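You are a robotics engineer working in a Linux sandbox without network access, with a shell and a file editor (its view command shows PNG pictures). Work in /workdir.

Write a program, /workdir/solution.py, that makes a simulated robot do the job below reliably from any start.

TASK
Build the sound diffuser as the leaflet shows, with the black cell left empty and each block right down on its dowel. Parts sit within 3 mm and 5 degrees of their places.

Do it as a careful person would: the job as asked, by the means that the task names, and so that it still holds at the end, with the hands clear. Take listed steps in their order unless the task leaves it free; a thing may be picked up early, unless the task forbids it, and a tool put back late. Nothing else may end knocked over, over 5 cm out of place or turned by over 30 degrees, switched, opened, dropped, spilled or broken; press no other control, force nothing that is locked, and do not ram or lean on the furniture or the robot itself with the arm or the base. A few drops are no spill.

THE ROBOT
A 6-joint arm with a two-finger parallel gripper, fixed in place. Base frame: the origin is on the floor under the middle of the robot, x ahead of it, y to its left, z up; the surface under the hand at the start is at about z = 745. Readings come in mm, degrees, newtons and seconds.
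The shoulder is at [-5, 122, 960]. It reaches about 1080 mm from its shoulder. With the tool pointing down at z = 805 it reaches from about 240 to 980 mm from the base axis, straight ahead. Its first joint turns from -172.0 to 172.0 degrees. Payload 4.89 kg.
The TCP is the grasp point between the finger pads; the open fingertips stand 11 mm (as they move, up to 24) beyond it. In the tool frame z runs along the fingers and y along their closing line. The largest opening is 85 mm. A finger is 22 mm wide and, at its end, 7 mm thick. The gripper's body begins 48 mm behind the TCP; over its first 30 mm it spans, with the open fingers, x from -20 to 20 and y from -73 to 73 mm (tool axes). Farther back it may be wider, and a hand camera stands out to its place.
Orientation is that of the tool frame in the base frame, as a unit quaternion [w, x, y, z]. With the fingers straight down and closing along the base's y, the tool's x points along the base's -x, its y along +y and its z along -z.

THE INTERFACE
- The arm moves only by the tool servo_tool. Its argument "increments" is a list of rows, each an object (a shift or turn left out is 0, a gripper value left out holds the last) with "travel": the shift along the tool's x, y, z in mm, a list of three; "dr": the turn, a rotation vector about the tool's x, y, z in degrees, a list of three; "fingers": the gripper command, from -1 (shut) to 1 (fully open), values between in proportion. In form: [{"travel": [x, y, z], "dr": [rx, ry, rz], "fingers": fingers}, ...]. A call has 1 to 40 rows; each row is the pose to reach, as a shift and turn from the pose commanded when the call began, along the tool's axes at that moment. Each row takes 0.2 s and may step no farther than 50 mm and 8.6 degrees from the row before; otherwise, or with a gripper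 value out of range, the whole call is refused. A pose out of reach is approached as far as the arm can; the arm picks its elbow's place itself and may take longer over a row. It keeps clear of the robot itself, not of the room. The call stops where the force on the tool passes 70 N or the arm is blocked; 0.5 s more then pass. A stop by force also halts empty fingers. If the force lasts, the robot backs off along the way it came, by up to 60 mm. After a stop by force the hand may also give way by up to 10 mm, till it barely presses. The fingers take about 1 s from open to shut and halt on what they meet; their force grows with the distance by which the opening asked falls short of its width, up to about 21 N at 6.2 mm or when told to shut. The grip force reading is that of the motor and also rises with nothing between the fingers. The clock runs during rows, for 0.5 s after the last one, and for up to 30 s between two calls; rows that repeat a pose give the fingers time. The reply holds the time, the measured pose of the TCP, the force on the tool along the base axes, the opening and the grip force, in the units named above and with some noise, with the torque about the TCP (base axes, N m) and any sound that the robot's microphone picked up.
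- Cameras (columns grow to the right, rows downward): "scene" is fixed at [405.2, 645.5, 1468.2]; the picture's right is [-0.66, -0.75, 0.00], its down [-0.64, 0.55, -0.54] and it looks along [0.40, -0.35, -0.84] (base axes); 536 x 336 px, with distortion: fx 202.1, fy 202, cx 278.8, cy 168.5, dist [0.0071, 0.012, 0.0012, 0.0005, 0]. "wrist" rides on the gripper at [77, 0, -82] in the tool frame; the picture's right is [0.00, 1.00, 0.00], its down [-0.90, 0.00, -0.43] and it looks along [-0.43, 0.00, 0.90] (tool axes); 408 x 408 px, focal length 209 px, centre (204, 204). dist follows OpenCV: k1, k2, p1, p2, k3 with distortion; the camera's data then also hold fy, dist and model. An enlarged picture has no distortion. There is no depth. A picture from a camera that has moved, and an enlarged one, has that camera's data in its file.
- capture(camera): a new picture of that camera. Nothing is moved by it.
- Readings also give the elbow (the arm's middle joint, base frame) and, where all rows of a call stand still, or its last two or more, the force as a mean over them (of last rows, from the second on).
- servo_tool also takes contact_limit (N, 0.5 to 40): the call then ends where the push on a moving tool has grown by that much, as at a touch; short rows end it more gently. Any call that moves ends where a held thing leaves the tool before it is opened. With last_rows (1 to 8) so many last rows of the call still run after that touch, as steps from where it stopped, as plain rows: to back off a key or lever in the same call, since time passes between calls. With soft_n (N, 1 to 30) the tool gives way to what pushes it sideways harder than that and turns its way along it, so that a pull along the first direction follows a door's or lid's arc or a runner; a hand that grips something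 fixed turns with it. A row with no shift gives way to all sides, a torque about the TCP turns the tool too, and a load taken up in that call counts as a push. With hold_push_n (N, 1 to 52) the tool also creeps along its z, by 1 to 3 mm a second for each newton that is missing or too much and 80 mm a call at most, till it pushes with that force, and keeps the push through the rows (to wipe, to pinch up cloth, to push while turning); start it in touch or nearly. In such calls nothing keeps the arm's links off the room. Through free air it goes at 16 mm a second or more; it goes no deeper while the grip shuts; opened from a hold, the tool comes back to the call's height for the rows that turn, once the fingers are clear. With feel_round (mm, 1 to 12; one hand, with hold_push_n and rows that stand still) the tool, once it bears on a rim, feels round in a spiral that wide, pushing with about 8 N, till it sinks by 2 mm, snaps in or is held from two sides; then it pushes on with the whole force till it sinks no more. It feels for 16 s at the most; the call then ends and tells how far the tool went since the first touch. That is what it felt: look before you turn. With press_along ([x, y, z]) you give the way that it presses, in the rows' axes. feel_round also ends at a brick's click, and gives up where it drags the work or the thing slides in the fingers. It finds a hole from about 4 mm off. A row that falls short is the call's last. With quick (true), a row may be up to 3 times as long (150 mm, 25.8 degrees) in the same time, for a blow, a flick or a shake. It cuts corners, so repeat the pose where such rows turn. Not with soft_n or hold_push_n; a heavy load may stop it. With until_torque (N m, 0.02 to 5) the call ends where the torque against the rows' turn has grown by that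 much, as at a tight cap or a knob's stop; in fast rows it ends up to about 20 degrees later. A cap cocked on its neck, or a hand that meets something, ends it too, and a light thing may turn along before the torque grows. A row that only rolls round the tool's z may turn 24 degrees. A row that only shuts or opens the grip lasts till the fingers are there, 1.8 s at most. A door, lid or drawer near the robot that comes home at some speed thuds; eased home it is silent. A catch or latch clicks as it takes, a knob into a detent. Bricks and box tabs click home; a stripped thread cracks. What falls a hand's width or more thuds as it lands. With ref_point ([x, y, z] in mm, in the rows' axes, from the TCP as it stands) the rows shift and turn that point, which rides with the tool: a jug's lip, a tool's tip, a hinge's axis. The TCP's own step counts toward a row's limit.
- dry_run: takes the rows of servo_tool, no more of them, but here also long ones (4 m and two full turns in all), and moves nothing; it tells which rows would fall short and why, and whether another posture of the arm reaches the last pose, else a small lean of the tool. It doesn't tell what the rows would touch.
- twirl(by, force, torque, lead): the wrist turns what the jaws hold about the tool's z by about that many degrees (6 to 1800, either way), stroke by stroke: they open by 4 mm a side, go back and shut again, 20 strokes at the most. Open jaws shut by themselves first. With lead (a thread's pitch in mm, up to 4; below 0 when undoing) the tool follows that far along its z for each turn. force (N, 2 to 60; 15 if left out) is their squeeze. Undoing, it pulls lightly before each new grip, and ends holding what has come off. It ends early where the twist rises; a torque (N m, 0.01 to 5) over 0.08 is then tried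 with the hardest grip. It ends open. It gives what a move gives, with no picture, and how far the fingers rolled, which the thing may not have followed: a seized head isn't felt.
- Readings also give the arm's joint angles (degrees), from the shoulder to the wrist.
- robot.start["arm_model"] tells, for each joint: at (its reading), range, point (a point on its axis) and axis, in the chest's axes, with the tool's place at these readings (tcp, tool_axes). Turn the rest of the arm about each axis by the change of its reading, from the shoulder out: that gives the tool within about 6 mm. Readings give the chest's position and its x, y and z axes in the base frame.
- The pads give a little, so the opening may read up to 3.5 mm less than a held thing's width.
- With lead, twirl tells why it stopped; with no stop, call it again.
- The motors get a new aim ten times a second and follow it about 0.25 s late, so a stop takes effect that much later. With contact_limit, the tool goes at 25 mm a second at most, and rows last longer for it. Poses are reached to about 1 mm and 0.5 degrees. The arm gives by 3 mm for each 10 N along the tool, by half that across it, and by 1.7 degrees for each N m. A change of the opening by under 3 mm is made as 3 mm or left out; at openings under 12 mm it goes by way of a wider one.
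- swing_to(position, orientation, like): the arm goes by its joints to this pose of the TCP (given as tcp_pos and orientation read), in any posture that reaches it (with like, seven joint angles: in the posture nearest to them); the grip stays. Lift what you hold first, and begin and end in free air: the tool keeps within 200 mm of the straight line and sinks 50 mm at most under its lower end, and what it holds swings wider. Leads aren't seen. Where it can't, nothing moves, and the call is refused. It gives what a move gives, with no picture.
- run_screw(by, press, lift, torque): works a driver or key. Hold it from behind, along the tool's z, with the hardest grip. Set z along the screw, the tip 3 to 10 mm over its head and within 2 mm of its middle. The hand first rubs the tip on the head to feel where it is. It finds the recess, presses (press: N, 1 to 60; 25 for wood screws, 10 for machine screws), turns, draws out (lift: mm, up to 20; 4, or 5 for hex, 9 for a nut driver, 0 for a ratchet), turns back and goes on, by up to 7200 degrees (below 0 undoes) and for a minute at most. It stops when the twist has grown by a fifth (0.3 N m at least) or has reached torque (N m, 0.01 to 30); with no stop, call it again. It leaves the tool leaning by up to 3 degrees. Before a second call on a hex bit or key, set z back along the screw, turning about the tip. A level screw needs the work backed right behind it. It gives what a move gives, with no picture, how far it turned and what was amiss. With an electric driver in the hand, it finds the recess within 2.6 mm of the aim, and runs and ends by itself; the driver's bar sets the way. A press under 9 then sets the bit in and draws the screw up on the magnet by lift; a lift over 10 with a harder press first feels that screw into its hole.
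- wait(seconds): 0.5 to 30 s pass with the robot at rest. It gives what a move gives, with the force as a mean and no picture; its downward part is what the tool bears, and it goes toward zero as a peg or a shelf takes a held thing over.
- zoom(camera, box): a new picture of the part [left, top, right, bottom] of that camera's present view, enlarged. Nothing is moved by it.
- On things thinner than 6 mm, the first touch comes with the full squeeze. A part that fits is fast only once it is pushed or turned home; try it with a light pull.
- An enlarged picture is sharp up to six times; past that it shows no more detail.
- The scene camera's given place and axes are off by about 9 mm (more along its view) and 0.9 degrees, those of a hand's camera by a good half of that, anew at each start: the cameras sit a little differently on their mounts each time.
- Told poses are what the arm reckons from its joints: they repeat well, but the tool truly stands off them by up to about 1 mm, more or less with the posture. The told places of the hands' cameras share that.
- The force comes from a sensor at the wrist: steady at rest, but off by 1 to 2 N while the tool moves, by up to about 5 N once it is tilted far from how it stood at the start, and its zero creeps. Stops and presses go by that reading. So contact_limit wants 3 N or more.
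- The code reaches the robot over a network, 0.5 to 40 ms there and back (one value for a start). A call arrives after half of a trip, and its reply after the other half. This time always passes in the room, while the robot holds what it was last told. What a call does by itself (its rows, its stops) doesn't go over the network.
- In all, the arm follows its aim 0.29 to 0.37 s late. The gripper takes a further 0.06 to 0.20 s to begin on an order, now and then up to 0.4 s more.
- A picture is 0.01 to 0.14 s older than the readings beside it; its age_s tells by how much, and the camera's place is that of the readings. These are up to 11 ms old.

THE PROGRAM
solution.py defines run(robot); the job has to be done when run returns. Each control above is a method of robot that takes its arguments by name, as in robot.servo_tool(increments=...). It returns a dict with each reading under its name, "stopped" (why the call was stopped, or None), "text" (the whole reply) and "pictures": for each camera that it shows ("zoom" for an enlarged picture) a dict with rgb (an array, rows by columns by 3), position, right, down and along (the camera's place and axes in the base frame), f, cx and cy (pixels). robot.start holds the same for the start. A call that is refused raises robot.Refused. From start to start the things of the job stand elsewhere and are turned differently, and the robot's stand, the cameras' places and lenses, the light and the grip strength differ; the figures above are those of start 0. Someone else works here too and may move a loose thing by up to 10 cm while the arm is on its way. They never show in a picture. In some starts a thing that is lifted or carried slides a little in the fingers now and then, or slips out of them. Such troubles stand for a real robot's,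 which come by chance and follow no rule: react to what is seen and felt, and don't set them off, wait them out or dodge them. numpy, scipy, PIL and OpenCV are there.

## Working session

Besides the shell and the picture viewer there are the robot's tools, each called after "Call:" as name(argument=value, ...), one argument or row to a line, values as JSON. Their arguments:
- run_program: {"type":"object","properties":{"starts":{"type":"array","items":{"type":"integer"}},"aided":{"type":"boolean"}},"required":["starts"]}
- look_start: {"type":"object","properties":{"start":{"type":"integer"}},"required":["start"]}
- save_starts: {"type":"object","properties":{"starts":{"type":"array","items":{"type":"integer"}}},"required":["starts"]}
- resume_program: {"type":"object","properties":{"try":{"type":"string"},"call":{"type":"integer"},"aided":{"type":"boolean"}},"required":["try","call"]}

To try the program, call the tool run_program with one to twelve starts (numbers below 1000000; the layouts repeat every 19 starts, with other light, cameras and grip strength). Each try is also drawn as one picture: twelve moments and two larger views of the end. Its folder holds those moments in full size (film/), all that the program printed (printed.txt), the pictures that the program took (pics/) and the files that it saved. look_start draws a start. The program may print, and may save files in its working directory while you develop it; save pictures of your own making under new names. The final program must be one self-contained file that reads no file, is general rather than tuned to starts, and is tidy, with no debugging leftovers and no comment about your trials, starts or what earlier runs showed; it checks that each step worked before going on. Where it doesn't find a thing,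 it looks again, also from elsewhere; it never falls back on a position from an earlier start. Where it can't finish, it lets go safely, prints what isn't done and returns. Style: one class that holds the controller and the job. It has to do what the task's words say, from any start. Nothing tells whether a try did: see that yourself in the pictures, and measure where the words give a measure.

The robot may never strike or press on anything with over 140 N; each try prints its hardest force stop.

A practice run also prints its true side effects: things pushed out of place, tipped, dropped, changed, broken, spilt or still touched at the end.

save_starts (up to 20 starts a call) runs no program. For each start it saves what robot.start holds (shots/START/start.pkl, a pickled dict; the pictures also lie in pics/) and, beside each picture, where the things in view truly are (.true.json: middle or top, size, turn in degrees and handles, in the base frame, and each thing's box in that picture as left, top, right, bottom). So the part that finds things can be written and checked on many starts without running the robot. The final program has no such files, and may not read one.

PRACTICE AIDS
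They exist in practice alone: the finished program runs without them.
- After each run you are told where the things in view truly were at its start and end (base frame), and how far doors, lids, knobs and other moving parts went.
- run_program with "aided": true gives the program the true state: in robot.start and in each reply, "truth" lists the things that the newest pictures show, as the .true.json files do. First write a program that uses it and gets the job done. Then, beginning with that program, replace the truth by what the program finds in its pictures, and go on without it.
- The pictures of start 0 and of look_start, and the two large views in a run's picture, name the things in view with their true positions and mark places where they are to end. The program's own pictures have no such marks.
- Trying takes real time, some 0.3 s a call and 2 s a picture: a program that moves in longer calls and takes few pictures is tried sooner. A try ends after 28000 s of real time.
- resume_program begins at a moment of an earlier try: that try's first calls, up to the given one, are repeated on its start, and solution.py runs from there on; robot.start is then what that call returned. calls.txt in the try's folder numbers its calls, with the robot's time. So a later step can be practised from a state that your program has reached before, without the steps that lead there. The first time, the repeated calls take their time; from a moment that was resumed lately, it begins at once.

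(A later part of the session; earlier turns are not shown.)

```bash
cd /workdir; sed -n 358,700p main.py
```

```text
            parts.append(block_box(load.kind, tool @ load.grip))
        return joined(parts)

    def clearance(self, path, opening, obstacles, load=None, least_bend=18.0):
        """The room that the arm, the hand and its load have along the poses."""
        parts, room, last = [], np.inf, None
        for tool in path:
            joints = self.posture(tool, least_bend)
            if joints is None or (last and abs(joints.roll - last.roll) > 90):
                return -np.inf
            last = joints
            parts += [self.arm_boxes(tool, joints), self.moving_boxes(tool, opening, load)]
            room = min(room, lowest(hand_boxes(tool, opening)) - self.table)
        return min(room, gap(joined(parts), obstacles))

    def route(self, goal, opening):
        """A way to the goal: up, across above everything that is loose, and down."""
        obstacles = self.obstacles()
        ends = (self.aim, goal)
        rooms = [self.clearance([end], opening, obstacles, self.held, 5.0) for end in ends]
        if rooms[1] < 0.5:
            return None
        step = 32.0 if self.held is None else 26.0
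        if np.linalg.norm(difference(goal, self.aim) * (1, 1, 0, 1, 1, 1)) < 25:
            direct = self.leg(self.aim, goal, step)
            if self.clearance(direct, opening, obstacles, self.held, 10.0) >= min(*rooms, 4) - 0.5:
                return direct
        ceiling = self.table + (max(LENGTHS) + 20 if self.leaflet is not None else 330)
        floors = [end[2, 3] + max(0, ceiling - lowest(self.moving_boxes(end, opening, self.held)))
                  for end in ends]
        for wanted in (14.0, 6.0):
            for extra in (0, 20, 50, 100, 160, 230, 300):
                tops = [self.within_reach(shifted(end, UP * (max(floor, min(floors) + extra) - end[2, 3])))
                        for end, floor in zip(ends, floors)]
                if tops[0] is None or tops[1] is None:
                    continue
                for detour in self.detours(*tops):
                    corners = [self.aim, tops[0], *detour, tops[1], goal]
                    legs = [self.leg(a, b, step) if np.linalg.norm(difference(b, a)) > 0.5 else []
                            for a, b in zip(corners, corners[1:])]
                    needs = ([min(rooms[0], 4) - 0.5] + [min(wanted, *rooms) - 0.5] * (len(legs) - 2)
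                             + [min(rooms[1], 4) - 0.5])
                    if all(not leg or self.clearance(leg, opening, obstacles, self.held, 10.0) >= need
                           for leg, need in zip(legs, needs)):
                        return sum(legs, []) or [goal]
        return None

    def detours(self, start, goal):
        """Ways across: straight, round the robot, or bowed out from the leaflet."""
        yield []
        middle = self.leg(start, goal, 10.0, False)
        middle = middle[len(middle) // 2]
        ways = [unit((middle[:3, 3] - self.arm.base) * (1, 1, 0))]
        if self.leaflet is not None:
            ways.append(-self.leaflet[:3, 1])
        for way in ways:
            corner = self.within_reach(shifted(middle, 110 * way))
            if corner is not None:
                yield [corner]

    def travel(self, goal, opening=None):
        """Goes to the goal, with the given opening if the hand is empty. Tells whether it got there."""
        path = self.route(goal, WIDTH if self.held else max(opening, self.opening))
        if path is None:
            return False
        if not self.servo(path, None if self.held else opening):
            return False
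        return np.linalg.norm(difference(goal, self.tool)) < 4

    # ---------------------------------------------------------------- pictures

    @staticmethod
    def told_pose(picture):
        axes = np.array([picture['right'], picture['down'], picture['along']]).T
        return pose(picture['position'], Rotation.from_matrix(axes).as_rotvec(degrees=True))

    def develop(self, picture, on_hand=True):
        """A view: the picture with its camera, and how much each pixel is of each block's colour."""
        rgb = np.asarray(picture['rgb'], np.float32)
        lens = np.array([[picture['f'], 0, picture['cx'] - 0.5],
                         [0, picture.get('fy', picture['f']), picture['cy'] - 0.5], [0, 0, 1]])
        if picture.get('dist') is not None:
            rgb = cv2.undistort(rgb, lens, np.array(picture['dist'], float))
        smooth = cv2.GaussianBlur(rgb, (0, 0), 0.9)
        logs = np.log(smooth + 4)
        tint = self.tint if on_hand and self.tint is not None else self.grey_of(smooth[::3, ::3])
        logs = logs - tint.astype(np.float32)
        red, yellow, light = logs[..., 0] - logs[..., 1], logs[..., 1] - logs[..., 2], logs.mean(2)
        lit = ramp(smooth.max(2), 14, 24)
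        neutral = ramp(np.hypot(red, yellow), 0.16, 0.08)
        bright = light[(neutral > 0.5) & (light > np.log(70))]
        level = np.median(bright) if len(bright) > 500 else np.log(130)
        reddish = ramp(red - 0.45 * yellow, 0.07, 0.13)
        warm = reddish * ramp(red, 0.1, 0.18) * lit
        vivid = ramp(yellow + 0.2 * ramp(smooth[..., 0], 200, 240), 0.54, 0.66)
        cream = (1 - reddish) * ramp(yellow, 0.06, 0.15) * ramp(red, -0.25, -0.15) * ramp(light, 3.3, 3.7)
        teal = ramp(-red, 0.15, 0.3) * ramp(abs(yellow - 0.08), 0.35, 0.25) * lit
        cream = np.maximum(cream, ramp(smooth[..., 1], 238, 248))
        told = self.told_pose(picture)
        tool = self.tool
        return SimpleNamespace(
            told=told, on_hand=on_hand, lens=lens, tool=tool, rgb=cv2.GaussianBlur(rgb, (0, 0), 0.6),
            fingers=finger_boxes(tool, self.opening) if on_hand else joined([]),
            red=red, yellow=yellow, light=light, neutral=neutral,
            dark=ramp(light - level, -0.35, -0.65) * ramp(np.hypot(red, yellow), 0.45, 0.3),
            colours=[cream, teal, warm * (1 - vivid), warm * vivid])

    @staticmethod
    def grey_of(pixels):
        """The colour cast, as the tint of the commonest near-grey among the pixels."""
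        pixels = pixels.reshape(-1, 3)
        logs = np.log(pixels[(pixels.min(1) > 50) & (pixels.max(1) < 235)] + 4)
        tints = logs - logs.mean(1, keepdims=True)
        tint = np.zeros(3)
        for radius in (0.25, 0.15, 0.08, 0.05):
            near = tints[np.linalg.norm(tints - tint, axis=1) < radius]
            if len(near):
                tint = np.median(near, axis=0)
        return tint

    def look(self, at=None, radius=None):
        """A picture from the hand, enlarged round a point if one is given."""
        if at is None:
            return self.develop(self.robot.capture(camera='wrist')['pictures']['wrist'])
        plain = self.robot.start['pictures']['wrist']
        size = plain['rgb'].shape[0]
        x, y, depth = transform(np.linalg.inv(self.tool @ self.mount @ self.mount_error), at)
        half = float(np.clip(plain['f'] * radius / depth, size / 12, size / 2 - 1))
        u, v = np.clip(np.array([x, y]) * plain['f'] / depth + size / 2, half, size - half).tolist()
        reply = self.robot.zoom(camera='wrist', box=[u - half, v - half, u + half, v + half])
        return self.develop(reply['pictures']['zoom'])

    def camera(self, view):
        return view.told @ self.mount_error if view.on_hand else view.told

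    def project(self, view, points):
        """The points' pixels and depths."""
        camera = self.camera(view)
        seen = (points - camera[:3, 3]) @ camera[:3, :3] @ view.lens.T
        depth = np.maximum(seen[..., 2], 1.0)
        return seen[..., :2] / depth[..., None], depth

    def visible(self, view, points, screens):
        pixels, depth = self.project(view, points)
        inside = (depth > 20) & (pixels > 3).all(1) & (pixels < np.array(view.red.shape[::-1]) - 4).all(1)
        return inside & ~hidden(self.camera(view)[:3, 3], points, joined([view.fingers, screens]))

    def flatten(self, view, image, height, corner, step, count):
        """The image as it falls on a level plane, on a square grid that begins at the corner."""
        camera = self.camera(view)
        plane = np.c_[(step, 0, 0), (0, step, 0), np.r_[corner, height] - camera[:3, 3]]
        mapping = view.lens @ camera[:3, :3].T @ plane
        flat = cv2.warpPerspective(image, mapping, (count, count),
                                   flags=cv2.INTER_LINEAR | cv2.WARP_INVERSE_MAP)
        index = np.arange(count)
        return flat * (mapping[2, 0] * index + mapping[2, 1] * index[:, None] + mapping[2, 2] > 20)

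    def trace(self, view, image, edges, reach):
        """Finds each edge point in the picture, across its edge and within reach of where it should be.

        A plain image has to fall off toward the edge's outside; in colour any step will do.
        """
        points, along, outward = edges
        pixels, depth = self.project(view, points)
        normals = unit(self.project(view, points + along)[0] - pixels)[:, ::-1] * (1, -1)
        normals *= np.sign(((self.project(view, points + outward)[0] - pixels) * normals).sum(1))[:, None]
        span = max(2.0, reach * view.lens[0, 0] / np.median(depth))
        offsets = np.arange(-np.ceil(2 * span) - 2, np.ceil(2 * span) + 3) / 2
        profile = sample(image, pixels[:, None] + normals[:, None] * offsets[:, None])
        slope = (profile[:, :-4] + profile[:, 1:-3] - profile[:, 3:-1] - profile[:, 4:]) / 3
        offsets = offsets[2:-2]
        slope, least = (np.linalg.norm(slope, axis=2), 3.0) if image.ndim == 3 else (slope, 0.05)
        peaks = (slope[:, 1:-1] >= slope[:, :-2]) & (slope[:, 1:-1] > slope[:, 2:])
        best = (slope[:, 1:-1] * peaks * np.exp(-0.5 * (offsets[1:-1] / span) ** 2)).argmax(1)
        rows = np.arange(len(best))
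        before, peak, after = (slope[rows, best + k] for k in range(3))
        found = peaks[rows, best] & (peak > least)
        offset = offsets[best + 1] + 0.25 * (after - before) / np.maximum(2 * peak - before - after, 1e-6)
        return np.where(found, offset, 0.0), normals, found

    def fit(self, views, frame, outline, spread, stages, calibrate=False):
        """Moves a thing's pose until its edges lie on those in the views.

        outline(view, frame) gives the edges in sight. spread is how far the pose may be off, along and
        about its own axes. A stage is a reach and the function that picks the view's image for it.
        Returns the pose and the share of the edge points that agree with it.
        """
        firm = 1 / np.r_[spread, (8, 8, 8, 1.5, 1.5, 1.5) if calibrate else [1e-6] * 6] ** 2
        total, share = np.zeros(12), 0.0
        for reach, image_of in stages:
            rows, misses, count = [], [], 0
            for view in views:
                edges = outline(view, frame)
                if len(edges[0]) < 4:
                    continue
                offsets, normals, found = self.trace(view, image_of(view), edges, reach)
                camera, points = self.camera(view), edges[0]
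                seen = (points - camera[:3, 3]) @ camera[:3, :3]
                pull = np.c_[normals, -(normals * seen[:, :2]).sum(1) / seen[:, 2]]
                pull *= view.lens[0, 0] / seen[:, 2:]
                own = pull @ camera[:3, :3].T @ frame[:3, :3]
                lever = (points - frame[:3, 3]) @ frame[:3, :3]
                rows.append(np.c_[own, np.radians(np.cross(lever, own)),
                                  -pull, -np.radians(np.cross(seen, pull))][found])
                misses.append(offsets[found])
                count += len(found)
            if not count:
                return frame, 0.0
            rows, misses = np.concatenate(rows), np.concatenate(misses)
            step, left = np.zeros(12), misses
            for _ in range(5):
                scale = max(0.5, 1.5 * np.median(abs(left))) if len(left) else 1.0
                weights = 1 / (1 + (left / scale) ** 2)
                step = np.linalg.solve((rows.T * weights) @ rows + np.diag(firm),
                                       (rows.T * weights) @ misses - firm * total)
                left = misses - rows @ step
            total += step
            frame = frame @ pose(step[:3], step[3:6])
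            if calibrate:
                self.mount_error = self.mount_error @ pose(step[6:9], step[9:])
            share = (abs(left) < 1.0).sum() / count
        return frame, share

    def in_sight(self, view, frame, edges, screens):
        """Those of a thing's edge points that the view shows, in the base frame."""
        points, along, outward = (np.concatenate(part) for part in zip(*edges))
        points = transform(frame, points)
        keep = self.visible(view, points, screens)
        return points[keep], along[keep] @ frame[:3, :3].T, outward[keep] @ frame[:3, :3].T

    @staticmethod
    def edge(middle, along, outward, length, count):
        points = middle + np.linspace(-length / 2, length / 2, count)[:, None] * along
        return points, np.tile(along, (count, 1)), np.tile(outward, (count, 1))

    def vantage(self, target, height, turn=0.0, lean=0.0):
        """A tool pose, so high over the table, that has the target in the clear part of the picture."""
        tool = tool_pose((0, 0, self.table + height), bearing(target - self.arm.base) + turn, lean)
        camera = tool @ self.mount
        ray = camera[:3, :3] @ (0, -0.17, 1)
        hit = camera[:3, 3] + ray * (target[2] - camera[2, 3]) / ray[2]
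        return self.within_reach(shifted(tool, target - hit))

    def visit(self, target, height, turn=0.0, lean=0.0):
        goal = self.vantage(target, height, turn, lean)
        return goal is not None and self.travel(goal, OPEN)

    # ---------------------------------------------------------------- the board

    def spot_board(self, view):
        """The likeliest pose of the empty board, a cream square in a dark rim, and how well it matches."""
        step, corner, count = 5.0, np.array([-1250.0, -1250.0]), 500
        cream, dark = (self.flatten(view, image, self.table + 20, corner, step, count).astype(np.float32)
                       for image in (view.colours[0], view.dark))
        x, y = np.meshgrid(*[np.arange(-32, 33) * step] * 2)
        best = (0.0, None)
        for yaw in range(0, 90, 5):
            cos, sin = np.cos(np.radians(yaw)), np.sin(np.radians(yaw))
            ring = np.maximum(abs(x * cos + y * sin), abs(y * cos - x * sin))
            inner, rim, outer = (np.float32(mask / mask.sum()) for mask in (
                ring < RIM_INNER - 8, (ring > RIM_INNER) & (ring < RIM_OUTER),
                (ring > RIM_OUTER + 10) & (ring < RIM_OUTER + 25)))
            score = (np.maximum(cv2.filter2D(cream, -1, inner - outer), 0)
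                     * np.maximum(cv2.filter2D(dark, -1, rim - outer), 0))
            row, column = np.unravel_index(score.argmax(), score.shape)
            if score[row, column] > best[0]:
                middle = np.r_[corner + step * np.array([column, row]), self.table]
                best = (float(score[row, column]), pose(middle, (0, 0, yaw)))
        return best

    def board_outline(self, view, frame):
        """The edges between the board's black parts and what is lighter beside them."""
        eye = transform(np.linalg.inv(frame), self.camera(view)[:3, 3])
        edges = []
        for out in np.array([(1.0, 0, 0), (0, 1, 0), (-1, 0, 0), (0, -1, 0)]):
            along = np.cross(UP, out)
            inner = PLATE_TOP if eye @ out < RIM_INNER else RIM_TOP
            outer = RIM_TOP if eye @ out < RIM_OUTER else PLATE_TOP
            edges.append(self.edge(out * RIM_INNER + UP * inner, along, out, 150, 30))
            edges.append(self.edge(out * RIM_OUTER + UP * outer, along, -out, 175, 30))
        if self.black_cell is not None:
            middle = np.r_[(np.array(self.black_cell) - 1.5) * PITCH, PLATE_TOP]
            edges = [[part[abs(edge[0] - middle)[:, :2].max(1) > 24] for part in edge] for edge in edges]
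            for out in np.array([(1.0, 0, 0), (0, 1, 0), (-1, 0, 0), (0, -1, 0)]):
                if middle @ out < PITCH:
                    edges.append(self.edge(middle + out * WIDTH / 2, np.cross(UP, out), -out, 30, 8))
        screens = [self.placed_boxes(), self.loose_boxes(), self.leaflet_boxes()]
        if self.held:
            screens.append(block_box(self.held.kind, view.tool @ self.held.grip))
        return self.in_sight(view, frame, edges, joined(screens))

    def fit_board(self, views, frame, spread, reaches, calibrate=False):
        stages = [(reach, lambda view: view.rgb.mean(2) / 60) for reach in reaches]
        return self.fit(views, frame, self.board_outline, spread, stages, calibrate)

    def find_board(self):
        """Finds the board in the first pictures, or by looking round, and looks at it from above."""
        pictures = self.robot.start['pictures']
        guesses = sorted((self.spot_board(self.develop(pictures[name], name == 'wrist'))
                          for name in ('scene', 'wrist')), key=lambda guess: -guess[0])
        targets = [frame[:3, 3] for score, frame in guesses if score > 0.08]
        here = bearing(self.tool[:3, 3] - self.arm.base)
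        for turn in sorted(range(-70, 90, 35), key=lambda turn: abs(turn - here)):
            targets.append(transform(pose(turn=(0, 0, turn)), (720, 0, self.table)))
        for target in targets:
            for _ in range(2):
                if not self.visit(target, 370):
                    break
                view = self.look()
                score, frame = self.spot_board(view)
                if score < 0.08:
                    break
                frame, share = self.fit_board([view], frame, (9, 9, 15, 1e-3, 1e-3, 5), (12, 8, 5, 3))
                target = frame[:3, 3]
                if score > 0.3 and share > 0.6 and self.find_black_cell(view, frame):
                    self.board = shifted(frame, UP * (self.table - frame[2, 3]))
                    around = np.array([(x, y, 0) for x in range(-200, 201, 8) for y in range(-200, 201, 8)])
                    around = transform(frame, around)
                    around = around[self.visible(view, around, self.board_boxes())]
                    self.tint = self.grey_of(sample(view.rgb, self.project(view, around)[0]))
                    return True
        return False

    def find_black_cell(self, view, frame):
        patch = np.array([(x, y, PLATE_TOP) for x in (-10, 10) for y in (-10, 10)])
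        points = transform(frame, [patch + np.r_[(np.array(cell) - 1.5) * PITCH, 0] for cell in CELLS])
        if not self.visible(view, points.reshape(-1, 3), joined([])).all():
            return False
        light = sample(view.light, self.project(view, points)[0]).mean(1)
        darkest, second = np.argsort(light)[:2]
        if light[second] - light[darkest] < 0.5:
            return False
        self.black_cell = CELLS[darkest]
        return True

    def calibrate(self):
        """Finds how the camera truly sits on the hand, and the board's place, from views all round."""
        middle = self.board[:3, 3] + UP * PLATE_TOP
        rounds = [(-135, 0, 215), (-90, -18, 240), (-45, 18, 200), (0, -22, 210), (0, 22, 180),
                  (45, 0, 300), (90, 15, 200), (135, -12, 215)]
        if self.posture(self.aim, 0).roll < 0:
            rounds.reverse()
        views = []
```

```bash
cd /workdir; sed -n 700,1012p main.py
```

```text
        views = []
        for extra in (0, 70):
            for turn, lean, height in rounds:
                if any(self.visit(middle, height + extra, turn, lean * share) for share in (1, 0)):
                    views.append(self.look(middle, 150))
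            if len(views) < 4:
                continue
            frame, share = self.fit_board(views, self.board, (15, 15, 15, 1e-3, 1e-3, 5),
                                          (14, 10, 7, 4, 2, 1.5, 1), calibrate=True)
            if share > 0.7:
                self.board, self.table = frame, frame[2, 3]
                return True
            self.mount_error = np.eye(4)
        return False

    # ---------------------------------------------------------------- the leaflet

    def spot_map(self, view):
        """Finds the leaflet's map, a dark-framed grid of colours. Returns its corners and its cells."""
        best = None
        blue = view.rgb[..., 2]
        for level in (60, 80, 100, 125, 150, 180):
            for contour in cv2.findContours(np.uint8(blue < level), cv2.RETR_LIST, cv2.CHAIN_APPROX_NONE)[0]:
                area = cv2.contourArea(contour)
                if area < 300:
                    continue
                hull = cv2.convexHull(contour)
                corners = cv2.approxPolyDP(hull, 0.04 * cv2.arcLength(hull, True), True)
                if len(corners) != 4 or not 0.85 < area / cv2.contourArea(corners) < 1.25:
                    continue
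                corners = self.sharpen(contour[:, 0].astype(np.float32), corners[:, 0].astype(float))
                reading = None if corners is None else self.read_map(view, corners)
                if reading and (best is None or reading.doubt < best.doubt):
                    best = reading
        return best

    @staticmethod
    def sharpen(contour, corners):
        """A contour's four corners, clockwise, as the crossings of its straight sides."""
        if cv2.contourArea(corners.astype(np.float32), oriented=True) < 0:
            corners = corners[::-1]
        lines = []
        for start, end in zip(corners, np.roll(corners, -1, 0)):
            length = np.linalg.norm(end - start)
            along = unit(end - start)
            across = np.array([along[1], -along[0]])
            near = (abs((contour - (start + end) / 2) @ along) < 0.4 * length) & (
                abs((contour - start) @ across) < 2 + 0.06 * length)
            if near.sum() < 4:
                return None
            dx, dy, x, y = cv2.fitLine(contour[near], cv2.DIST_HUBER, 0, 0.01, 0.01).ravel()
            x, y = np.array([x, y]) + 0.5 * across
            lines.append((dy, -dx, dx * y - dy * x))
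        crossings = np.cross(np.roll(lines, 1, 0), lines)
        return crossings[:, :2] / crossings[:, 2:] if abs(crossings[:, 2]).min() > 0.1 else None

    def read_map(self, view, corners):
        rim = 4 * RIM_OUTER / (2 * PITCH) / 2
        square = np.float32([(-rim, -rim), (rim, -rim), (rim, rim), (-rim, rim)])
        mapping = cv2.getPerspectiveTransform(square, np.float32(corners))
        patch = np.array(list(itertools.product((-0.2, 0, 0.2), repeat=2)))
        spots = np.array([patch + (column - 1.5, row - 1.5) for row, column in CELLS])
        pixels = cv2.perspectiveTransform(spots, mapping)
        shades = np.stack([sample(image, pixels) for image in (view.red, view.yellow, view.light)], 2)
        red, yellow, light = np.median(shades, axis=1).T
        kinds = np.where(yellow > 0.6, 3, 2)
        kinds[red < 0.1 + 0.45 * yellow] = 0
        kinds[red < -0.15] = 1
        black = (np.hypot(red, yellow) < 0.16) & (light < np.median(light) - 0.2)
        kinds[black] = BLACK
        doubt = float(shades.std(1).mean())
        if black.sum() != 1 or len(set(kinds)) < 4 or doubt > 0.08:
            return None
        reading = SimpleNamespace(view=view, corners=corners, kinds=kinds.reshape(4, 4), doubt=doubt)
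        return reading if self.leaflet_pose(reading)[1] < 12 else None

    def leaflet_pose(self, reading):
        """Where the leaflet stands, from its map's corners, and by how much they miss their places."""
        camera = self.camera(reading.view)
        rays = np.c_[reading.corners, np.ones(4)] @ np.linalg.inv(reading.view.lens).T @ camera[:3, :3].T
        square = np.array([(-1, 1), (1, 1), (1, -1), (-1, -1)]) * MAP_SIZE / 2 + MAP_MIDDLE
        model = transform(pose(turn=(90 - CARD_LEAN, 0, 0)), np.c_[square, np.zeros(4)])
        options = []
        for first in range(4):
            turned = np.roll(rays, first, 0)
            hits = camera[:3, 3] + turned * ((self.table + model[:, 2] - camera[2, 3]) / turned[:, 2])[:, None]
            seen, known = ((points - points.mean(0)) @ (1, 1j, 0) for points in (hits, model))
            frame = pose(turn=(0, 0, np.angle((seen * known.conj()).sum(), deg=True)))
            frame[:3, 3] = hits.mean(0) - transform(frame, model.mean(0))
            options.append((frame, float(np.linalg.norm(transform(frame, model) - hits, axis=1).mean())))
        return min(options, key=lambda option: option[1])

    def on_board(self, reading):
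        """The map's cells, turned so that its black cell is the board's."""
        for quarter in range(4):
            kinds = np.rot90(reading.kinds, quarter)
            if kinds[self.black_cell] == BLACK:
                return {cell: int(kinds[cell]) for cell in CELLS if cell != self.black_cell}
        return None

    def find_leaflet(self):
        """Looks round from above the board until two pictures give the same map. Returns the later."""
        patterns = []
        for height, lean, ahead in ((370, 12, 110), (400, 0, 150), (360, 25, 220)):
            for turn in (0, 60, 130, -60, -130):
                way = transform(pose(turn=(0, 0, bearing(self.board[:3, 3] - self.arm.base) + turn)),
                                (ahead, 0, 0))
                target = self.board[:3, 3] + way
                turn += bearing(self.board[:3, 3] - self.arm.base) - bearing(target - self.arm.base)
                if not self.visit(target, height, turn, lean):
                    continue
                reading = self.spot_map(self.look())
                if reading is None:
                    continue
                patterns.append(self.on_board(reading))
                card = self.leaflet_pose(reading)[0] @ pose(turn=(90 - CARD_LEAN, 0, 0))
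                reading = self.spot_map(self.look(transform(card, np.r_[MAP_MIDDLE, 0]), 130))
                if reading is None:
                    continue
                pattern = self.on_board(reading)
                if pattern is not None and pattern in patterns:
                    self.pattern, self.leaflet = pattern, self.leaflet_pose(reading)[0]
                    return reading
                patterns.append(pattern)
        return None

    # ---------------------------------------------------------------- the blocks

    def block_outline(self, view, frame, kind, screens, inner=True):
        """A block's edges in sight: its silhouette and, if asked, those between two faces."""
        half = half_size(kind) - 0.15
        eye = transform(np.linalg.inv(frame), self.camera(view)[:3, 3])
        axes, edges = np.eye(3), []
        for i, j, k in ((0, 1, 2), (1, 2, 0), (2, 0, 1)):
            for a, b in itertools.product((-1, 1), repeat=2):
                middle = a * half[i] * axes[i] + b * half[j] * axes[j]
                sight = unit(eye - middle)
                facing = (a * sight[i], b * sight[j])
                if facing[0] * facing[1] < 0 or (inner and min(facing) > 0.2):
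                    edges.append(self.edge(middle, axes[k], a * axes[i] + b * axes[j],
                                           2 * half[k] - 8, int(half[k] / 2)))
        return self.in_sight(view, frame, edges, screens)

    def examine(self, view, frame, kind, screens):
        """How much of a block is in sight, of its colour, and bounded by other colours or a sharp edge."""
        half = half_size(kind)
        eye = transform(np.linalg.inv(frame), self.camera(view)[:3, 3])
        grid = np.array(list(itertools.product((-0.72, -0.24, 0.24, 0.72), repeat=2)))
        points, weights = [], []
        for axis in range(3):
            face = np.insert(grid, axis, np.sign(eye[axis]), axis=1) * half
            points.append(face)
            weights.append(np.full(len(face), max(1e-6, abs(eye[axis]) - half[axis]) / half[axis]))
        points, weights = transform(frame, np.concatenate(points)), np.concatenate(weights)
        seen = self.visible(view, points, screens) * weights / weights.sum()
        edges = self.block_outline(view, frame, kind, screens, inner=False)
        if seen.sum() < 0.05 or len(edges[0]) < 4:
            return SimpleNamespace(seen=0.0, colour=0.0, bounded=0.0)
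        image = view.colours[kind]
        colour = sample(image, self.project(view, points)[0]) @ seen / seen.sum()
        offsets, normals, found = self.trace(view, view.rgb, edges, 1.5)
        pixels = self.project(view, edges[0])[0]
        drop = sample(image, pixels - 2.5 * normals) - sample(image, pixels + 2.5 * normals)
        sharp = found & (abs(offsets) < 1.2)
        return SimpleNamespace(seen=seen.sum(), colour=float(colour),
                               bounded=float((sharp * np.where(drop > 0.4, 1, 0.6)).mean()))

    def fit_block(self, views, frame, kind, screens, spread, rough=True):
        if rough:
            frame, _ = self.fit(
                views, frame, lambda view, at: self.block_outline(view, at, kind, screens, inner=False),
                spread, [(reach, lambda view: view.colours[kind]) for reach in (9, 5)])
        return self.fit(views, frame, lambda view, at: self.block_outline(view, at, kind, screens),
                        spread, [(reach, lambda view: view.rgb) for reach in (3, 1.5, 1)])

    def best_of(self, view, frames, kind, screens):
        """The pose whose silhouette has most of the block's colour inside it and least outside."""
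        scores = []
        for frame in frames:
            points, along, outward = self.block_outline(view, frame, kind, screens, inner=False)
            if len(points) < 4:
                scores.append(-np.inf)
                continue
            pixels, depth = self.project(view, points)
            normals = unit(self.project(view, points + along)[0] - pixels)[:, ::-1] * (1, -1)
            normals *= np.sign(((self.project(view, points + outward)[0] - pixels) * normals).sum(1))[:, None]
            normals *= np.maximum(1.5, 3 * view.lens[0, 0] / depth)[:, None]
            scores.append((sample(view.colours[kind], pixels - normals)
                           - sample(view.colours[kind], pixels + normals)).sum())
        return frames[int(np.argmax(scores))]

    def spot_standing(self, view, kind, screens):
        """Places on the table where both the foot and the top of a block show its colour."""
        step, count = 3.0, 400
        corner = self.board[:2, 3] - step * count / 2
        radius = np.hypot(*np.meshgrid(*[np.arange(-12, 13) * step] * 2))
        disc, ring = (np.float32(mask / mask.sum()) for mask in (radius < 20, (radius > 28) & (radius < 36)))
        flats = [self.flatten(view, view.colours[kind], self.table + height, corner, step, count)
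                 .astype(np.float32) for height in (0, LENGTHS[kind])]
        filled = np.minimum(*(cv2.filter2D(flat, -1, disc) for flat in flats))
        around = cv2.filter2D(np.minimum(*flats), -1, ring)
        score = filled - 0.6 * around
        rows, columns = np.nonzero((score >= cv2.dilate(score, np.ones((9, 9)))) & (score > 0.42))
        order = np.argsort(-score[rows, columns])[:40]
        points = np.c_[corner + step * np.c_[columns, rows][order],
                       np.full(len(order), self.table + LENGTHS[kind] / 2)]
        on_board = abs(transform(np.linalg.inv(self.board), points)[:, :2]).max(1) < RIM_OUTER + 12
        points = points[~on_board & self.visible(view, points + UP * LENGTHS[kind] / 2, screens)]
        return zip(score[rows, columns][order], points)

    def see_blocks(self, view):
        """Brings the list of loose blocks up to date with what the view shows."""
        fixed = joined([self.placed_boxes(), self.leaflet_boxes(), self.board_boxes()])
        eye = self.camera(view)[:3, 3]
        guesses = [(point, kind) for kind in range(len(LENGTHS))
                   for _, point in self.spot_standing(view, kind, fixed)]
        found = []
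        for point, kind in sorted(guesses, key=lambda guess: np.linalg.norm(guess[0][:2] - eye[:2])):
            if any(np.linalg.norm(block.pose[:2, 3] - point[:2]) < 30 for block in found):
                continue
            screens = joined([fixed] + [block_box(block.kind, block.pose) for block in found])
            frame = self.best_of(view, [pose(point, (0, 0, yaw)) for yaw in range(0, 90, 10)], kind, screens)
            frame, _ = self.fit_block([view], frame, kind, screens, (5, 5, 1e-3, 1e-3, 1e-3, 10))
            match = self.examine(view, frame, kind, screens)
            if match.seen > 0.6 and match.colour > 0.7 and match.bounded > 0.6:
                reach = np.linalg.norm(frame[:3, 3] - eye)
                blur = reach ** 2 / (eye[2] - frame[2, 3]) / view.lens[0, 0] / match.seen ** 2
                found.append(SimpleNamespace(kind=kind, pose=frame, blur=blur, view=view))
        self.merge(view, found, fixed)

    def merge(self, view, found, fixed):
        screens = [fixed] + [block_box(block.kind, block.pose) for block in found]
        kept = []
        for block in self.loose:
            near = [new for new in found if np.linalg.norm((new.pose - block.pose)[:2, 3]) < 32]
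            if near:
                new = near[0]
                found = [other for other in found if other is not new]
                moved = np.linalg.norm((new.pose - block.pose)[:2, 3]) > 3 + 2 * new.blur
                if moved or new.kind != block.kind or new.blur < 1.3 * block.blur:
                    vars(block).update(vars(new))
            else:
                match = self.examine(view, block.pose, block.kind,
                                     joined(screens + [self.loose_boxes([block])]))
                if match.seen > 0.6 and match.colour < 0.45:
                    continue
            kept.append(block)
        self.loose = kept + found

    def missing(self):
        """How many blocks the map still calls for beyond those that are known."""
        return sum(max(0, sum(kind == wanted for cell, wanted in self.pattern.items() if cell not in self.placed)
                       - sum(block.kind == kind for block in self.loose)) for kind in range(len(LENGTHS)))

    def survey(self, least):
        """Looks over the table round the board, from at least so many places and until no block is missing."""
        places = [(-230, 0, 340, 0), (0, -120, 340, 0), (230, 0, 340, 0), (330, -170, 330, 0),
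                  (-330, -170, 330, 0), (-200, 100, 350, 50), (200, 100, 350, -50), (0, -260, 330, 0),
                  (-450, 30, 370, 0), (450, 30, 370, 0), (0, 60, 300, 90)]
        across = self.leaflet.copy()
        across[:3, 3] = self.board[:3, 3]
        for number, (x, y, height, turn) in enumerate(places):
            if number >= least and not self.missing():
                break
            if self.visit(transform(across, (x, y, 0)), height, turn):
                view = self.look()
                self.see_blocks(view)
                self.note_spots(view)
        return not self.missing()

    def note_spots(self, view):
        """Notes places near the board where the view shows bare table."""
        patch = np.array([(x, y, 0) for x in range(-45, 46, 15) for y in range(-45, 46, 15)])
        screens = joined([self.obstacles()])
        for x, y in itertools.product(range(-360, 361, 40), repeat=2):
            spot = transform(self.board, (x, y, 0))
            if any(np.linalg.norm(spot - known) < 20 for known in self.spots):
                continue
            pixels = self.project(view, spot + patch)[0]
            if (sample(view.neutral, pixels).min() > 0.5 and np.ptp(sample(view.light, pixels)) < 0.45
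                    and self.visible(view, spot + patch, screens).all()):
                self.spots.append(spot)

    # ---------------------------------------------------------------- planning grips

    @staticmethod
    def grip_of(kind, depth, lean):
        """The tool's pose in a block's frame, with the fingertips so far below the block's top."""
        dip = 10 * np.cos(np.radians(lean)) + 11.5 * abs(np.sin(np.radians(lean)))
        pinch = tool_pose((0, 0, LENGTHS[kind] / 2 - depth + dip), 0, lean)
        return pinch @ pose((0, 0, 10 - fingertip(WIDTH)))

    def room_beside(self, cell, kind, placed):
        """How deep the fingers can reach beside a block in the cell, for each of the two closing lines."""
        depths = []
        for way in ((1, 0), (0, 1)):
            tops = []
            for side in (-1, 1):
                other = (cell[0] + side * way[0], cell[1] + side * way[1])
                tops.append(PLATE_TOP + LENGTHS[placed[other]] if other in placed else RIM_TOP)
            depths.append(PLATE_TOP + LENGTHS[kind] - max(tops))
        return depths

    def cell_order(self, kind):
        """The kind's open cells, in an order that leaves each one room for the fingers."""
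        def merit(order):
            placed, best, free = dict(self.placed), [], 0
            for cell in order:
                depths = self.room_beside(cell, kind, placed)
                best.append(min(max(depths), 35))
                free += min(depths) > 10
                placed[cell] = kind
            return min(best), sum(best), free
```

```bash
cd /workdir; sed -n 340,360p main.py; grep -n -E "stop:|\] *(pick|insert|park|fill|travel|check_seat)" runs/008_start1/log.txt | cut -c1-190 | sed -e 's/grasp\[//' | head -120
```

```text
        return joined([boxes(self.leaflet, (-side, side, 0, 170, 0, 20)),
                       boxes(self.leaflet @ pose(turn=(90 - CARD_LEAN, 0, 0)),
                             (-side, side, 0, CARD_HEIGHT + margin, -60, margin))])

    def obstacles(self, but=()):
        if self.board is None:
            return joined([])
        return joined([self.board_boxes(), self.placed_boxes(), self.loose_boxes(but),
                       self.leaflet_boxes(8.0)])

    def seat(self, cell, kind):
        """The pose of a block that is right down in the cell."""
        x, y = (np.array(cell) - 1.5) * PITCH
        return self.board @ pose((x, y, PLATE_TOP + LENGTHS[kind] / 2))

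    def moving_boxes(self, tool, opening, load):
        parts = [hand_boxes(tool, opening)]
        if load is not None:
            parts.append(block_box(load.kind, tool @ load.grip))
        return joined(parts)

50:[ 32   54.3]  pick (k0 at (682.9,99.8,761.2 yaw -0.0 tilt 0.0) tool (682.5,97.3,781.2 yaw 179.2 tilt 180.0) open 60.0 cost -28],fits_cell) -> True  cpu 0.3
57:[ 36   61.8]   stop: stopped in row 12: the force on the tool changed by as much as was asked; the commanded pose now lies on the r [507.2, 323.4, 796.4] F [0.4, 0.2, 1.1] gap 40.0 
59:[ 39   64.9]   check_seat ((0,3)) -> True true short d=[-0.03  0.36 -1.21] dyaw=0.5 tilt=0 cpu 0.0
61:[ 39   64.9]  insert ((0,3)) -> True  cpu 0.1
62:[ 39   64.9] fill ((0,3)) -> True  cpu 0.7
67:[ 44   76.9]  pick (k0 at (750.5,120.7,761.2 yaw 76.2 tilt 0.0) tool (750.4,120.6,776.7 yaw 166.1 tilt 180.0) open 60.0 cost -31],fits_cell) -> True  cpu 0.3
68:[ 44   76.9]  insert ((1,0)) -> False  cpu 0.0
72:[ 48   85.7]   stop: stopped in row 7: the force on the tool changed by as much as was asked; the commanded pose now lies on the ro [410.1, 261.4, 776.4] F [-0.1, 0.0, 1.0] gap 40.0 
73:[ 50   88.5]  park (([552.73 406.  ],[241.36 224.32],[194.89 224.95],[574.33 118.49],[750.51 120.71],[ 967.08 -168.42])) -> True  cpu 0.1
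78:[ 55   97.9]  pick (k0 at (410.0,261.0,761.2 yaw 36.3 tilt 0.0) tool (409.8,260.3,776.7 yaw 126.6 tilt 180.0) open 60.0 cost -31],fits_cell) -> True  cpu 0.3
85:[ 59  104.6]   stop: stopped in row 11: the force on the tool changed by as much as was asked; the commanded pose now lies on the r [551.9, 201.2, 792.1] F [-0.1, 0.2, 1.3] gap 40.0 
87:[ 62  107.5]   check_seat ((1,0)) -> True true short d=[-0.53  0.4  -1.19] dyaw=0.4 tilt=0 cpu 0.0
89:[ 62  107.5]  insert ((1,0)) -> True  cpu 0.1
90:[ 62  107.5] fill ((1,0)) -> True  cpu 1.3
95:[ 67  118.3]  pick (k0 at (576.6,118.6,761.2 yaw 3.2 tilt 0.0) tool (574.3,118.5,776.7 yaw 92.9 tilt 180.0) open 60.0 cost -31],fits_cell) -> True  cpu 0.3
96:[ 67  118.3]  insert ((1,1)) -> False  cpu 0.0
100:[ 71  125.8]   stop: stopped in row 7: the force on the tool changed by as much as was asked; the commanded pose now lies on the ro [409.8, 260.4, 776.5] F [-0.4, 0.4, 0.9] gap 40.0 
101:[ 73  128.7]  park (([552.73 406.  ],[241.36 224.32],[194.89 224.95],[576.55 118.59],[ 967.08 -168.42])) -> True  cpu 0.1
106:[ 78  138.2]  pick (k0 at (409.6,260.4,761.2 yaw 36.5 tilt 0.0) tool (409.8,260.3,776.7 yaw 126.6 tilt 180.0) open 60.0 cost -31],fits_cell) -> True  cpu 0.3
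113:[ 82  146.1]   stop: stopped in row 18: the force on the tool changed by as much as was asked; the commanded pose now lies on the r [550.8, 242.5, 792.1] F [-0.7, 0.2, 1.4] gap 40.0 
115:[ 85  149.0]   check_seat ((1,1)) -> True true short d=[ 0.76  0.57 -1.19] dyaw=-0.5 tilt=0 cpu 0.0
117:[ 85  149.0]  insert ((1,1)) -> True  cpu 0.2
118:[ 85  149.0] fill ((1,1)) -> True  cpu 1.1
123:[ 90  160.7]  pick (k0 at (552.4,407.6,761.2 yaw 64.5 tilt 0.0) tool (552.7,406.0,776.7 yaw 63.5 tilt 180.0) open 60.0 cost -28],fits_cell) -> True  cpu 0.2
124:[ 90  160.7]  insert ((2,3)) -> False  cpu 0.0
128:[ 94  167.9]   stop: stopped in row 7: the force on the tool changed by as much as was asked; the commanded pose now lies on the ro [445.2, 501.1, 776.7] F [0.0, 0.1, 0.7] gap 40.0 
129:[ 96  170.7]  park (([552.39 407.6 ],[241.36 224.32],[194.89 224.95],[ 967.08 -168.42])) -> True  cpu 0.1
134:[101  183.2]  pick (k0 at (445.1,500.9,761.2 yaw 52.0 tilt 0.0) tool (444.5,501.1,776.7 yaw 142.5 tilt 180.0) open 60.0 cost -28],fits_cell) -> True  cpu 0.3
141:[105  190.6]   stop: stopped in row 12: the force on the tool changed by as much as was asked; the commanded pose now lies on the r [589.6, 325.9, 792.1] F [-0.6, 0.1, 0.6] gap 40.0 
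143:[108  193.4]   check_seat ((2,3)) -> True true short d=[ 1.07  0.66 -1.19] dyaw=0.5 tilt=0 cpu 0.0
145:[108  193.4]  insert ((2,3)) -> True  cpu 0.2
146:[108  193.4] fill ((2,3)) -> True  cpu 0.9
151:[113  206.2]  pick (k1 at (521.8,59.7,772.2 yaw -1.4 tilt 0.0) tool (520.8,58.6,788.7 yaw 87.8 tilt 180.0) open 60.0 cost -37],fits_cell) -> True  cpu 0.2
158:[117  215.3]   stop: stopped in row 18: the force on the tool changed by as much as was asked; the commanded pose now lies on the r [592.2, 202.7, 803.3] F [-0.2, 0.2, 1.1] gap 40.0 
160:[120  218.4]   check_seat ((2,0)) -> True true medium d=[-0.27  0.05 -1.19] dyaw=-0.5 tilt=0 cpu 0.0
162:[120  218.4]  insert ((2,0)) -> True  cpu 0.1
163:[120  218.4] fill ((2,0)) -> True  cpu 0.7
168:[125  231.6]  pick (k1 at (724.5,513.7,772.2 yaw 9.2 tilt 0.0) tool (723.8,511.6,788.7 yaw -171.2 tilt 180.0) open 60.0 cost -37],fits_cell) -> True  cpu 0.3
175:[129  240.4]   stop: stopped in row 18: the force on the tool changed by as much as was asked; the commanded pose now lies on the r [590.5, 283.9, 806.6] F [-0.2, -0.4, 1.3] gap 40.0 
177:[132  243.3]   check_seat ((2,2)) -> True true medium d=[ 0.21  0.34 -1.2 ] dyaw=0.6 tilt=0 cpu 0.0
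179:[132  243.3]  insert ((2,2)) -> True  cpu 0.2
180:[132  243.3] fill ((2,2)) -> True  cpu 0.8
185:[137  255.7]  pick (k1 at (703.2,423.2,772.2 yaw 16.6 tilt 0.0) tool (703.2,422.7,788.7 yaw -73.3 tilt 180.0) open 60.0 cost -37],fits_cell) -> True  cpu 0.3
192:[141  265.1]   stop: stopped in row 24: the force on the tool changed by as much as was asked; the commanded pose now lies on the r [631.7, 285.8, 815.5] F [-0.1, -0.6, -0.5] gap 40.0 
193:[143  267.7]   stop: stopped in row 5: the force on the tool changed by as much as was asked; the commanded pose now lies on the ro [632.0, 286.5, 815.7] F [-1.3, -0.6, 0.5] gap 40.0 
194:[145  271.4]   stop: stopped in row 9: the force on the tool changed by as much as was asked; the commanded pose now lies on the ro [631.9, 286.2, 803.9] F [-0.3, -0.4, 0.9] gap 40.0 
196:[148  274.5]   check_seat ((3,2)) -> True true medium d=[ 0.14  0.53 -1.19] dyaw=0.6 tilt=0 cpu 0.0
198:[148  274.5]  insert ((3,2)) -> True  cpu 0.2
199:[148  274.5] fill ((3,2)) -> True  cpu 0.7
204:[153  286.9]  pick (k1 at (648.2,521.0,772.2 yaw 78.1 tilt 0.0) tool (648.3,521.2,801.2 yaw -101.8 tilt 180.0) open 60.0 cost -26],fits_cell) -> True  cpu 0.2
211:[157  297.4]   stop: stopped in row 27: the force on the tool changed by as much as was asked; the commanded pose now lies on the r [629.4, 326.4, 816.8] F [0.3, -0.7, 1.1] gap 40.0 
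213:[160  300.3]   check_seat ((3,3)) -> True true medium d=[ 0.93  0.34 -1.2 ] dyaw=-0.6 tilt=0 cpu 0.0
215:[160  300.3]  insert ((3,3)) -> True  cpu 0.2
216:[160  300.3] fill ((3,3)) -> True  cpu 0.5
221:[165  311.7]  pick (k2 at (743.5,361.2,783.2 yaw -3.3 tilt 0.0) tool (743.4,360.5,810.7 yaw -93.8 tilt 180.0) open 60.0 cost -37],fits_cell) -> True  cpu 0.3
228:[169  320.6]   stop: stopped in row 18: the force on the tool changed by as much as was asked; the commanded pose now lies on the r [509.4, 241.0, 825.5] F [-0.2, -0.3, 0.8] gap 40.0 
230:[172  323.7]   check_seat ((0,1)) -> True true long d=[ 1.21 -0.33 -1.19] dyaw=0.4 tilt=0 cpu 0.0
232:[172  323.7]  insert ((0,1)) -> True  cpu 0.2
233:[172  323.7] fill ((0,1)) -> True  cpu 0.9
238:[177  335.8]  pick (k2 at (571.7,-6.5,783.2 yaw 15.0 tilt 0.0) tool (571.3,-7.1,810.7 yaw -75.3 tilt 180.0) open 60.0 cost -37],fits_cell) -> True  cpu 0.3
245:[181  346.8]   stop: stopped in row 27: the force on the tool changed by as much as was asked; the commanded pose now lies on the r [548.2, 323.6, 825.6] F [0.3, -0.7, 0.4] gap 40.0 
247:[184  349.6]   check_seat ((1,3)) -> True true long d=[ 0.31  0.54 -1.19] dyaw=0.5 tilt=0 cpu 0.0
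249:[184  349.6]  insert ((1,3)) -> True  cpu 0.2
250:[184  349.6] fill ((1,3)) -> True  cpu 0.9
255:[189  361.6]  pick (k2 at (553.1,592.3,783.2 yaw 22.1 tilt 0.0) tool (553.1,591.3,810.7 yaw -69.0 tilt 180.0) open 60.0 cost -36],fits_cell) -> True  cpu 0.3
262:[193  373.1]   stop: stopped in row 27: the force on the tool changed by as much as was asked; the commanded pose now lies on the r [632.4, 204.1, 825.6] F [0.7, 0.1, 0.9] gap 40.0 
264:[196  376.2]   check_seat ((3,0)) -> True true long d=[ 0.21  0.82 -1.19] dyaw=-0.4 tilt=0 cpu 0.0
266:[196  376.2]  insert ((3,0)) -> True  cpu 0.1
267:[196  376.2] fill ((3,0)) -> True  cpu 0.7
272:[201  387.5]  pick (k2 at (575.1,496.7,783.2 yaw 73.5 tilt 0.0) tool (574.1,496.2,810.7 yaw 163.7 tilt 180.0) open 60.0 cost -36],fits_cell) -> True  cpu 0.3
279:[205  399.0]   stop: stopped in row 35: the force on the tool changed by as much as was asked; the commanded pose now lies on the r [631.9, 245.3, 826.1] F [0.4, -0.2, 1.6] gap 40.0 
281:[208  401.9]   check_seat ((3,1)) -> True true long d=[ 0.26  1.29 -1.19] dyaw=-0.5 tilt=0 cpu 0.0
283:[208  401.9]  insert ((3,1)) -> True  cpu 0.2
284:[208  401.9] fill ((3,1)) -> True  cpu 0.6
289:[213  412.5]   stop: stopped in row 8: the held thing left the tool; the commanded pose is now the measured one [625.4, 54.6, 934.5] F [-0.2, -0.3, -0.1] gap 9.2 
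290:[213  412.5]  pick (k3 at (625.7,54.5,794.2 yaw 2.2 tilt 0.0) tool (625.3,55.0,832.7 yaw 91.9 tilt 180.0) open 60.0 cost -37],fits_cell) -> False  cpu 0.4
295:[218  423.6]  pick (k3 at (666.9,-10.5,794.2 yaw 73.1 tilt 0.0) tool (676.9,-13.6,832.7 yaw 70.1 tilt 180.0) open 60.0 cost -36],fits_cell) -> True  cpu 0.4
302:[222  435.7]   stop: stopped in row 35: the force on the tool changed by as much as was asked; the commanded pose now lies on the r [508.0, 282.2, 847.6] F [0.4, -0.1, 1.3] gap 40.0 
304:[225  438.8]   check_seat ((0,2)) -> True true longest d=[-0.04  1.24 -1.19] dyaw=0.6 tilt=0 cpu 0.0
306:[225  438.8]  insert ((0,2)) -> True  cpu 0.2
307:[225  438.8] fill ((0,2)) -> True  cpu 1.5
312:[230  449.8]  pick (k3 at (662.1,612.1,794.2 yaw 30.7 tilt 0.0) tool (662.1,612.0,845.2 yaw 121.4 tilt 180.0) open 60.0 cost -29],fits_cell) -> True  cpu 0.2
319:[234  462.2]   stop: stopped in row 38: the force on the tool changed by as much as was asked; the commanded pose now lies on the r [549.2, 283.5, 859.9] F [0.2, 0.2, 1.0] gap 40.0 
321:[237  465.2]   check_seat ((1,2)) -> True true longest d=[ 0.53  0.97 -1.18] dyaw=-0.4 tilt=0 cpu 0.0
323:[237  465.2]  insert ((1,2)) -> True  cpu 0.1
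324:[237  465.2] fill ((1,2)) -> True  cpu 0.4
576:[413  861.7] fill ((2,1)) -> False  cpu 47.6
```

```bash
cd /workdir; sed -n 285,300p runs/008_start1/log.txt | cut -c1-230; sed -n 324,345p runs/008_start1/log.txt | cut -c1-200; cat runs/008_start1/printed.txt; sed -n 208,220p runs/008_start1/calls.txt | cut -c1-250
```

```text
[208  401.9]  plan_grasp (({kind=3,pose=(662.1,612.0,794.2 yaw 31.4 tilt 0.0),blur=1.63},{kind=3,pose=(625.3,55.0,794.2 yaw 1.9 tilt 0.0),blur=0.71},{kind=3,pose=(676.9,-13.6,794.2 yaw 70.1 tilt 0.0),blur=2.38}),fits_cell) -> gras
[210  404.6]   look () -> view mount drift [-0.53 -0.08  0.28 -0.06 -0.01  0.01] cpu 0.0
[210  404.6]   see_blocks (view) -> None n=6 (was 6) fresh 1 cpu 0.2
[210  404.6]   plan_grasp (({kind=3,pose=(625.7,54.5,794.2 yaw 2.2 tilt 0.0),blur=0.99}),fits_cell) -> grasp[k3 at (625.7,54.5,794.2 yaw 2.2 tilt 0.0) tool (625.7,54.5,832.7 yaw 92.2 tilt 180.0) open 60.0 cost -37]  cpu 0.2
[213  412.5]   stop: stopped in row 8: the held thing left the tool; the commanded pose is now the measured one [625.4, 54.6, 934.5] F [-0.2, -0.3, -0.1] gap 9.2 
[213  412.5]  pick (grasp[k3 at (625.7,54.5,794.2 yaw 2.2 tilt 0.0) tool (625.3,55.0,832.7 yaw 91.9 tilt 180.0) open 60.0 cost -37],fits_cell) -> False  cpu 0.4
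[213  412.5]  plan_grasp (({kind=3,pose=(662.1,612.0,794.2 yaw 31.4 tilt 0.0),blur=1.63},{kind=3,pose=(676.9,-13.6,794.2 yaw 70.1 tilt 0.0),blur=2.38}),fits_cell) -> grasp[k3 at (676.9,-13.6,794.2 yaw 70.1 tilt 0.0) tool (676.9,-1
[215  414.5]   look () -> view mount drift [-0.6  -0.19  0.39 -0.08  0.03  0.02] cpu 0.0
[215  414.5]   see_blocks (view) -> None n=6 (was 5) fresh 2 cpu 0.3
[215  414.5]   plan_grasp (({kind=3,pose=(666.9,-10.5,794.2 yaw 73.1 tilt 0.0),blur=1.00}),fits_cell) -> grasp[k3 at (666.9,-10.5,794.2 yaw 73.1 tilt 0.0) tool (666.9,-10.5,832.7 yaw 73.1 tilt 180.0) open 60.0 cost -37]  cpu 0.1
[218  423.6]  pick (grasp[k3 at (666.9,-10.5,794.2 yaw 73.1 tilt 0.0) tool (676.9,-13.6,832.7 yaw 70.1 tilt 180.0) open 60.0 cost -36],fits_cell) -> True  cpu 0.4
[220  427.7]    look ([507.34 282.81 916.59],62) -> view mount drift [-0.6  -0.01  0.35 -0.06 -0.04 -0.  ] cpu 0.0
[220  427.7]   check_grip () -> True change [-0.31 -0.17  0.4   0.11  0.14  0.02] true longest d=[ 0.76  1.45 -1.19] dyaw=0.6 tilt=0 cpu 0.0
[220  427.7]      last fit (507.2,282.6,892.2 yaw -88.6 tilt 0.3) share 0.96
[221  427.7]    look () -> view mount drift [-0.6  -0.01  0.25 -0.06 -0.04 -0.  ] cpu 0.0
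[221  427.7]   check_board () -> True change [ 0.29 -0.87 -0.   -0.07] cpu 0.0
[237  465.2] fill ((1,2)) -> True  cpu 0.4
[239  468.2]   look () -> view mount drift [ 0.32  0.25  0.55 -0.02 -0.09  0.03] cpu 0.0
[239  468.2]   see_blocks (view) -> None n=5 (was 4) fresh 1 cpu 0.2
[241  471.2]   look () -> view mount drift [-0.04  0.31  0.37 -0.04 -0.07  0.07] cpu 0.0
[241  471.2]   see_blocks (view) -> None n=5 (was 5) fresh 2 cpu 0.2
[243  474.3]   look () -> view mount drift [-0.03  0.13  0.31  0.   -0.05 -0.05] cpu 0.0
[243  474.3]   see_blocks (view) -> None n=6 (was 5) fresh 2 cpu 0.4
[245  477.3]   look () -> view mount drift [ 0.29  0.2   0.26 -0.08 -0.08  0.09] cpu 0.0
[245  477.3]   see_blocks (view) -> None n=5 (was 6) fresh 1 cpu 0.3
[247  482.8]   look () -> view mount drift [ 0.09  0.4   0.19 -0.03 -0.02 -0.01] cpu 0.0
[247  482.8]   see_blocks (view) -> None n=5 (was 5) fresh 0 cpu 0.3
[249  486.4]   look () -> view mount drift [-0.18  0.34  0.16 -0.07 -0.06  0.03] cpu 0.0
[249  486.4]   see_blocks (view) -> None n=5 (was 5) fresh 0 cpu 0.2
[251  491.6]   look () -> view mount drift [-0.02 -0.09  0.42 -0.   -0.08 -0.  ] cpu 0.0
[251  491.6]   see_blocks (view) -> None n=6 (was 5) fresh 1 cpu 0.4
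[253  495.6]   look () -> view mount drift [ 0.02  0.34  0.37  0.04 -0.06 -0.05] cpu 0.0
[253  495.6]   see_blocks (view) -> None n=7 (was 6) fresh 1 cpu 0.3
[255  500.6]   look () -> view mount drift [ 0.14  0.29  0.3  -0.02 -0.05  0.02] cpu 0.0
[255  500.6]   see_blocks (view) -> None n=7 (was 7) fresh 1 cpu 0.2
[257  507.3]   look () -> view mount drift [-0.03  0.4   0.45 -0.05 -0.09  0.05] cpu 0.0
[257  507.3]   see_blocks (view) -> None n=9 (was 7) fresh 3 cpu 0.5
[259  512.9]   look () -> view mount drift [-0.22  0.53  0.32  0.02 -0.04 -0.01] cpu 0.0
Not done: the longest block of cell (2, 1) is not set.
208 401.9 s capture
209 404.6 s servo_tool
210 404.6 s capture
211 408.5 s servo_tool
212 410.5 s servo_tool
213 412.5 s servo_tool
214 414.5 s servo_tool
215 414.5 s capture
216 418.8 s servo_tool
217 421.1 s servo_tool
218 423.6 s servo_tool
219 427.7 s servo_tool
220 427.7 s zoom
```

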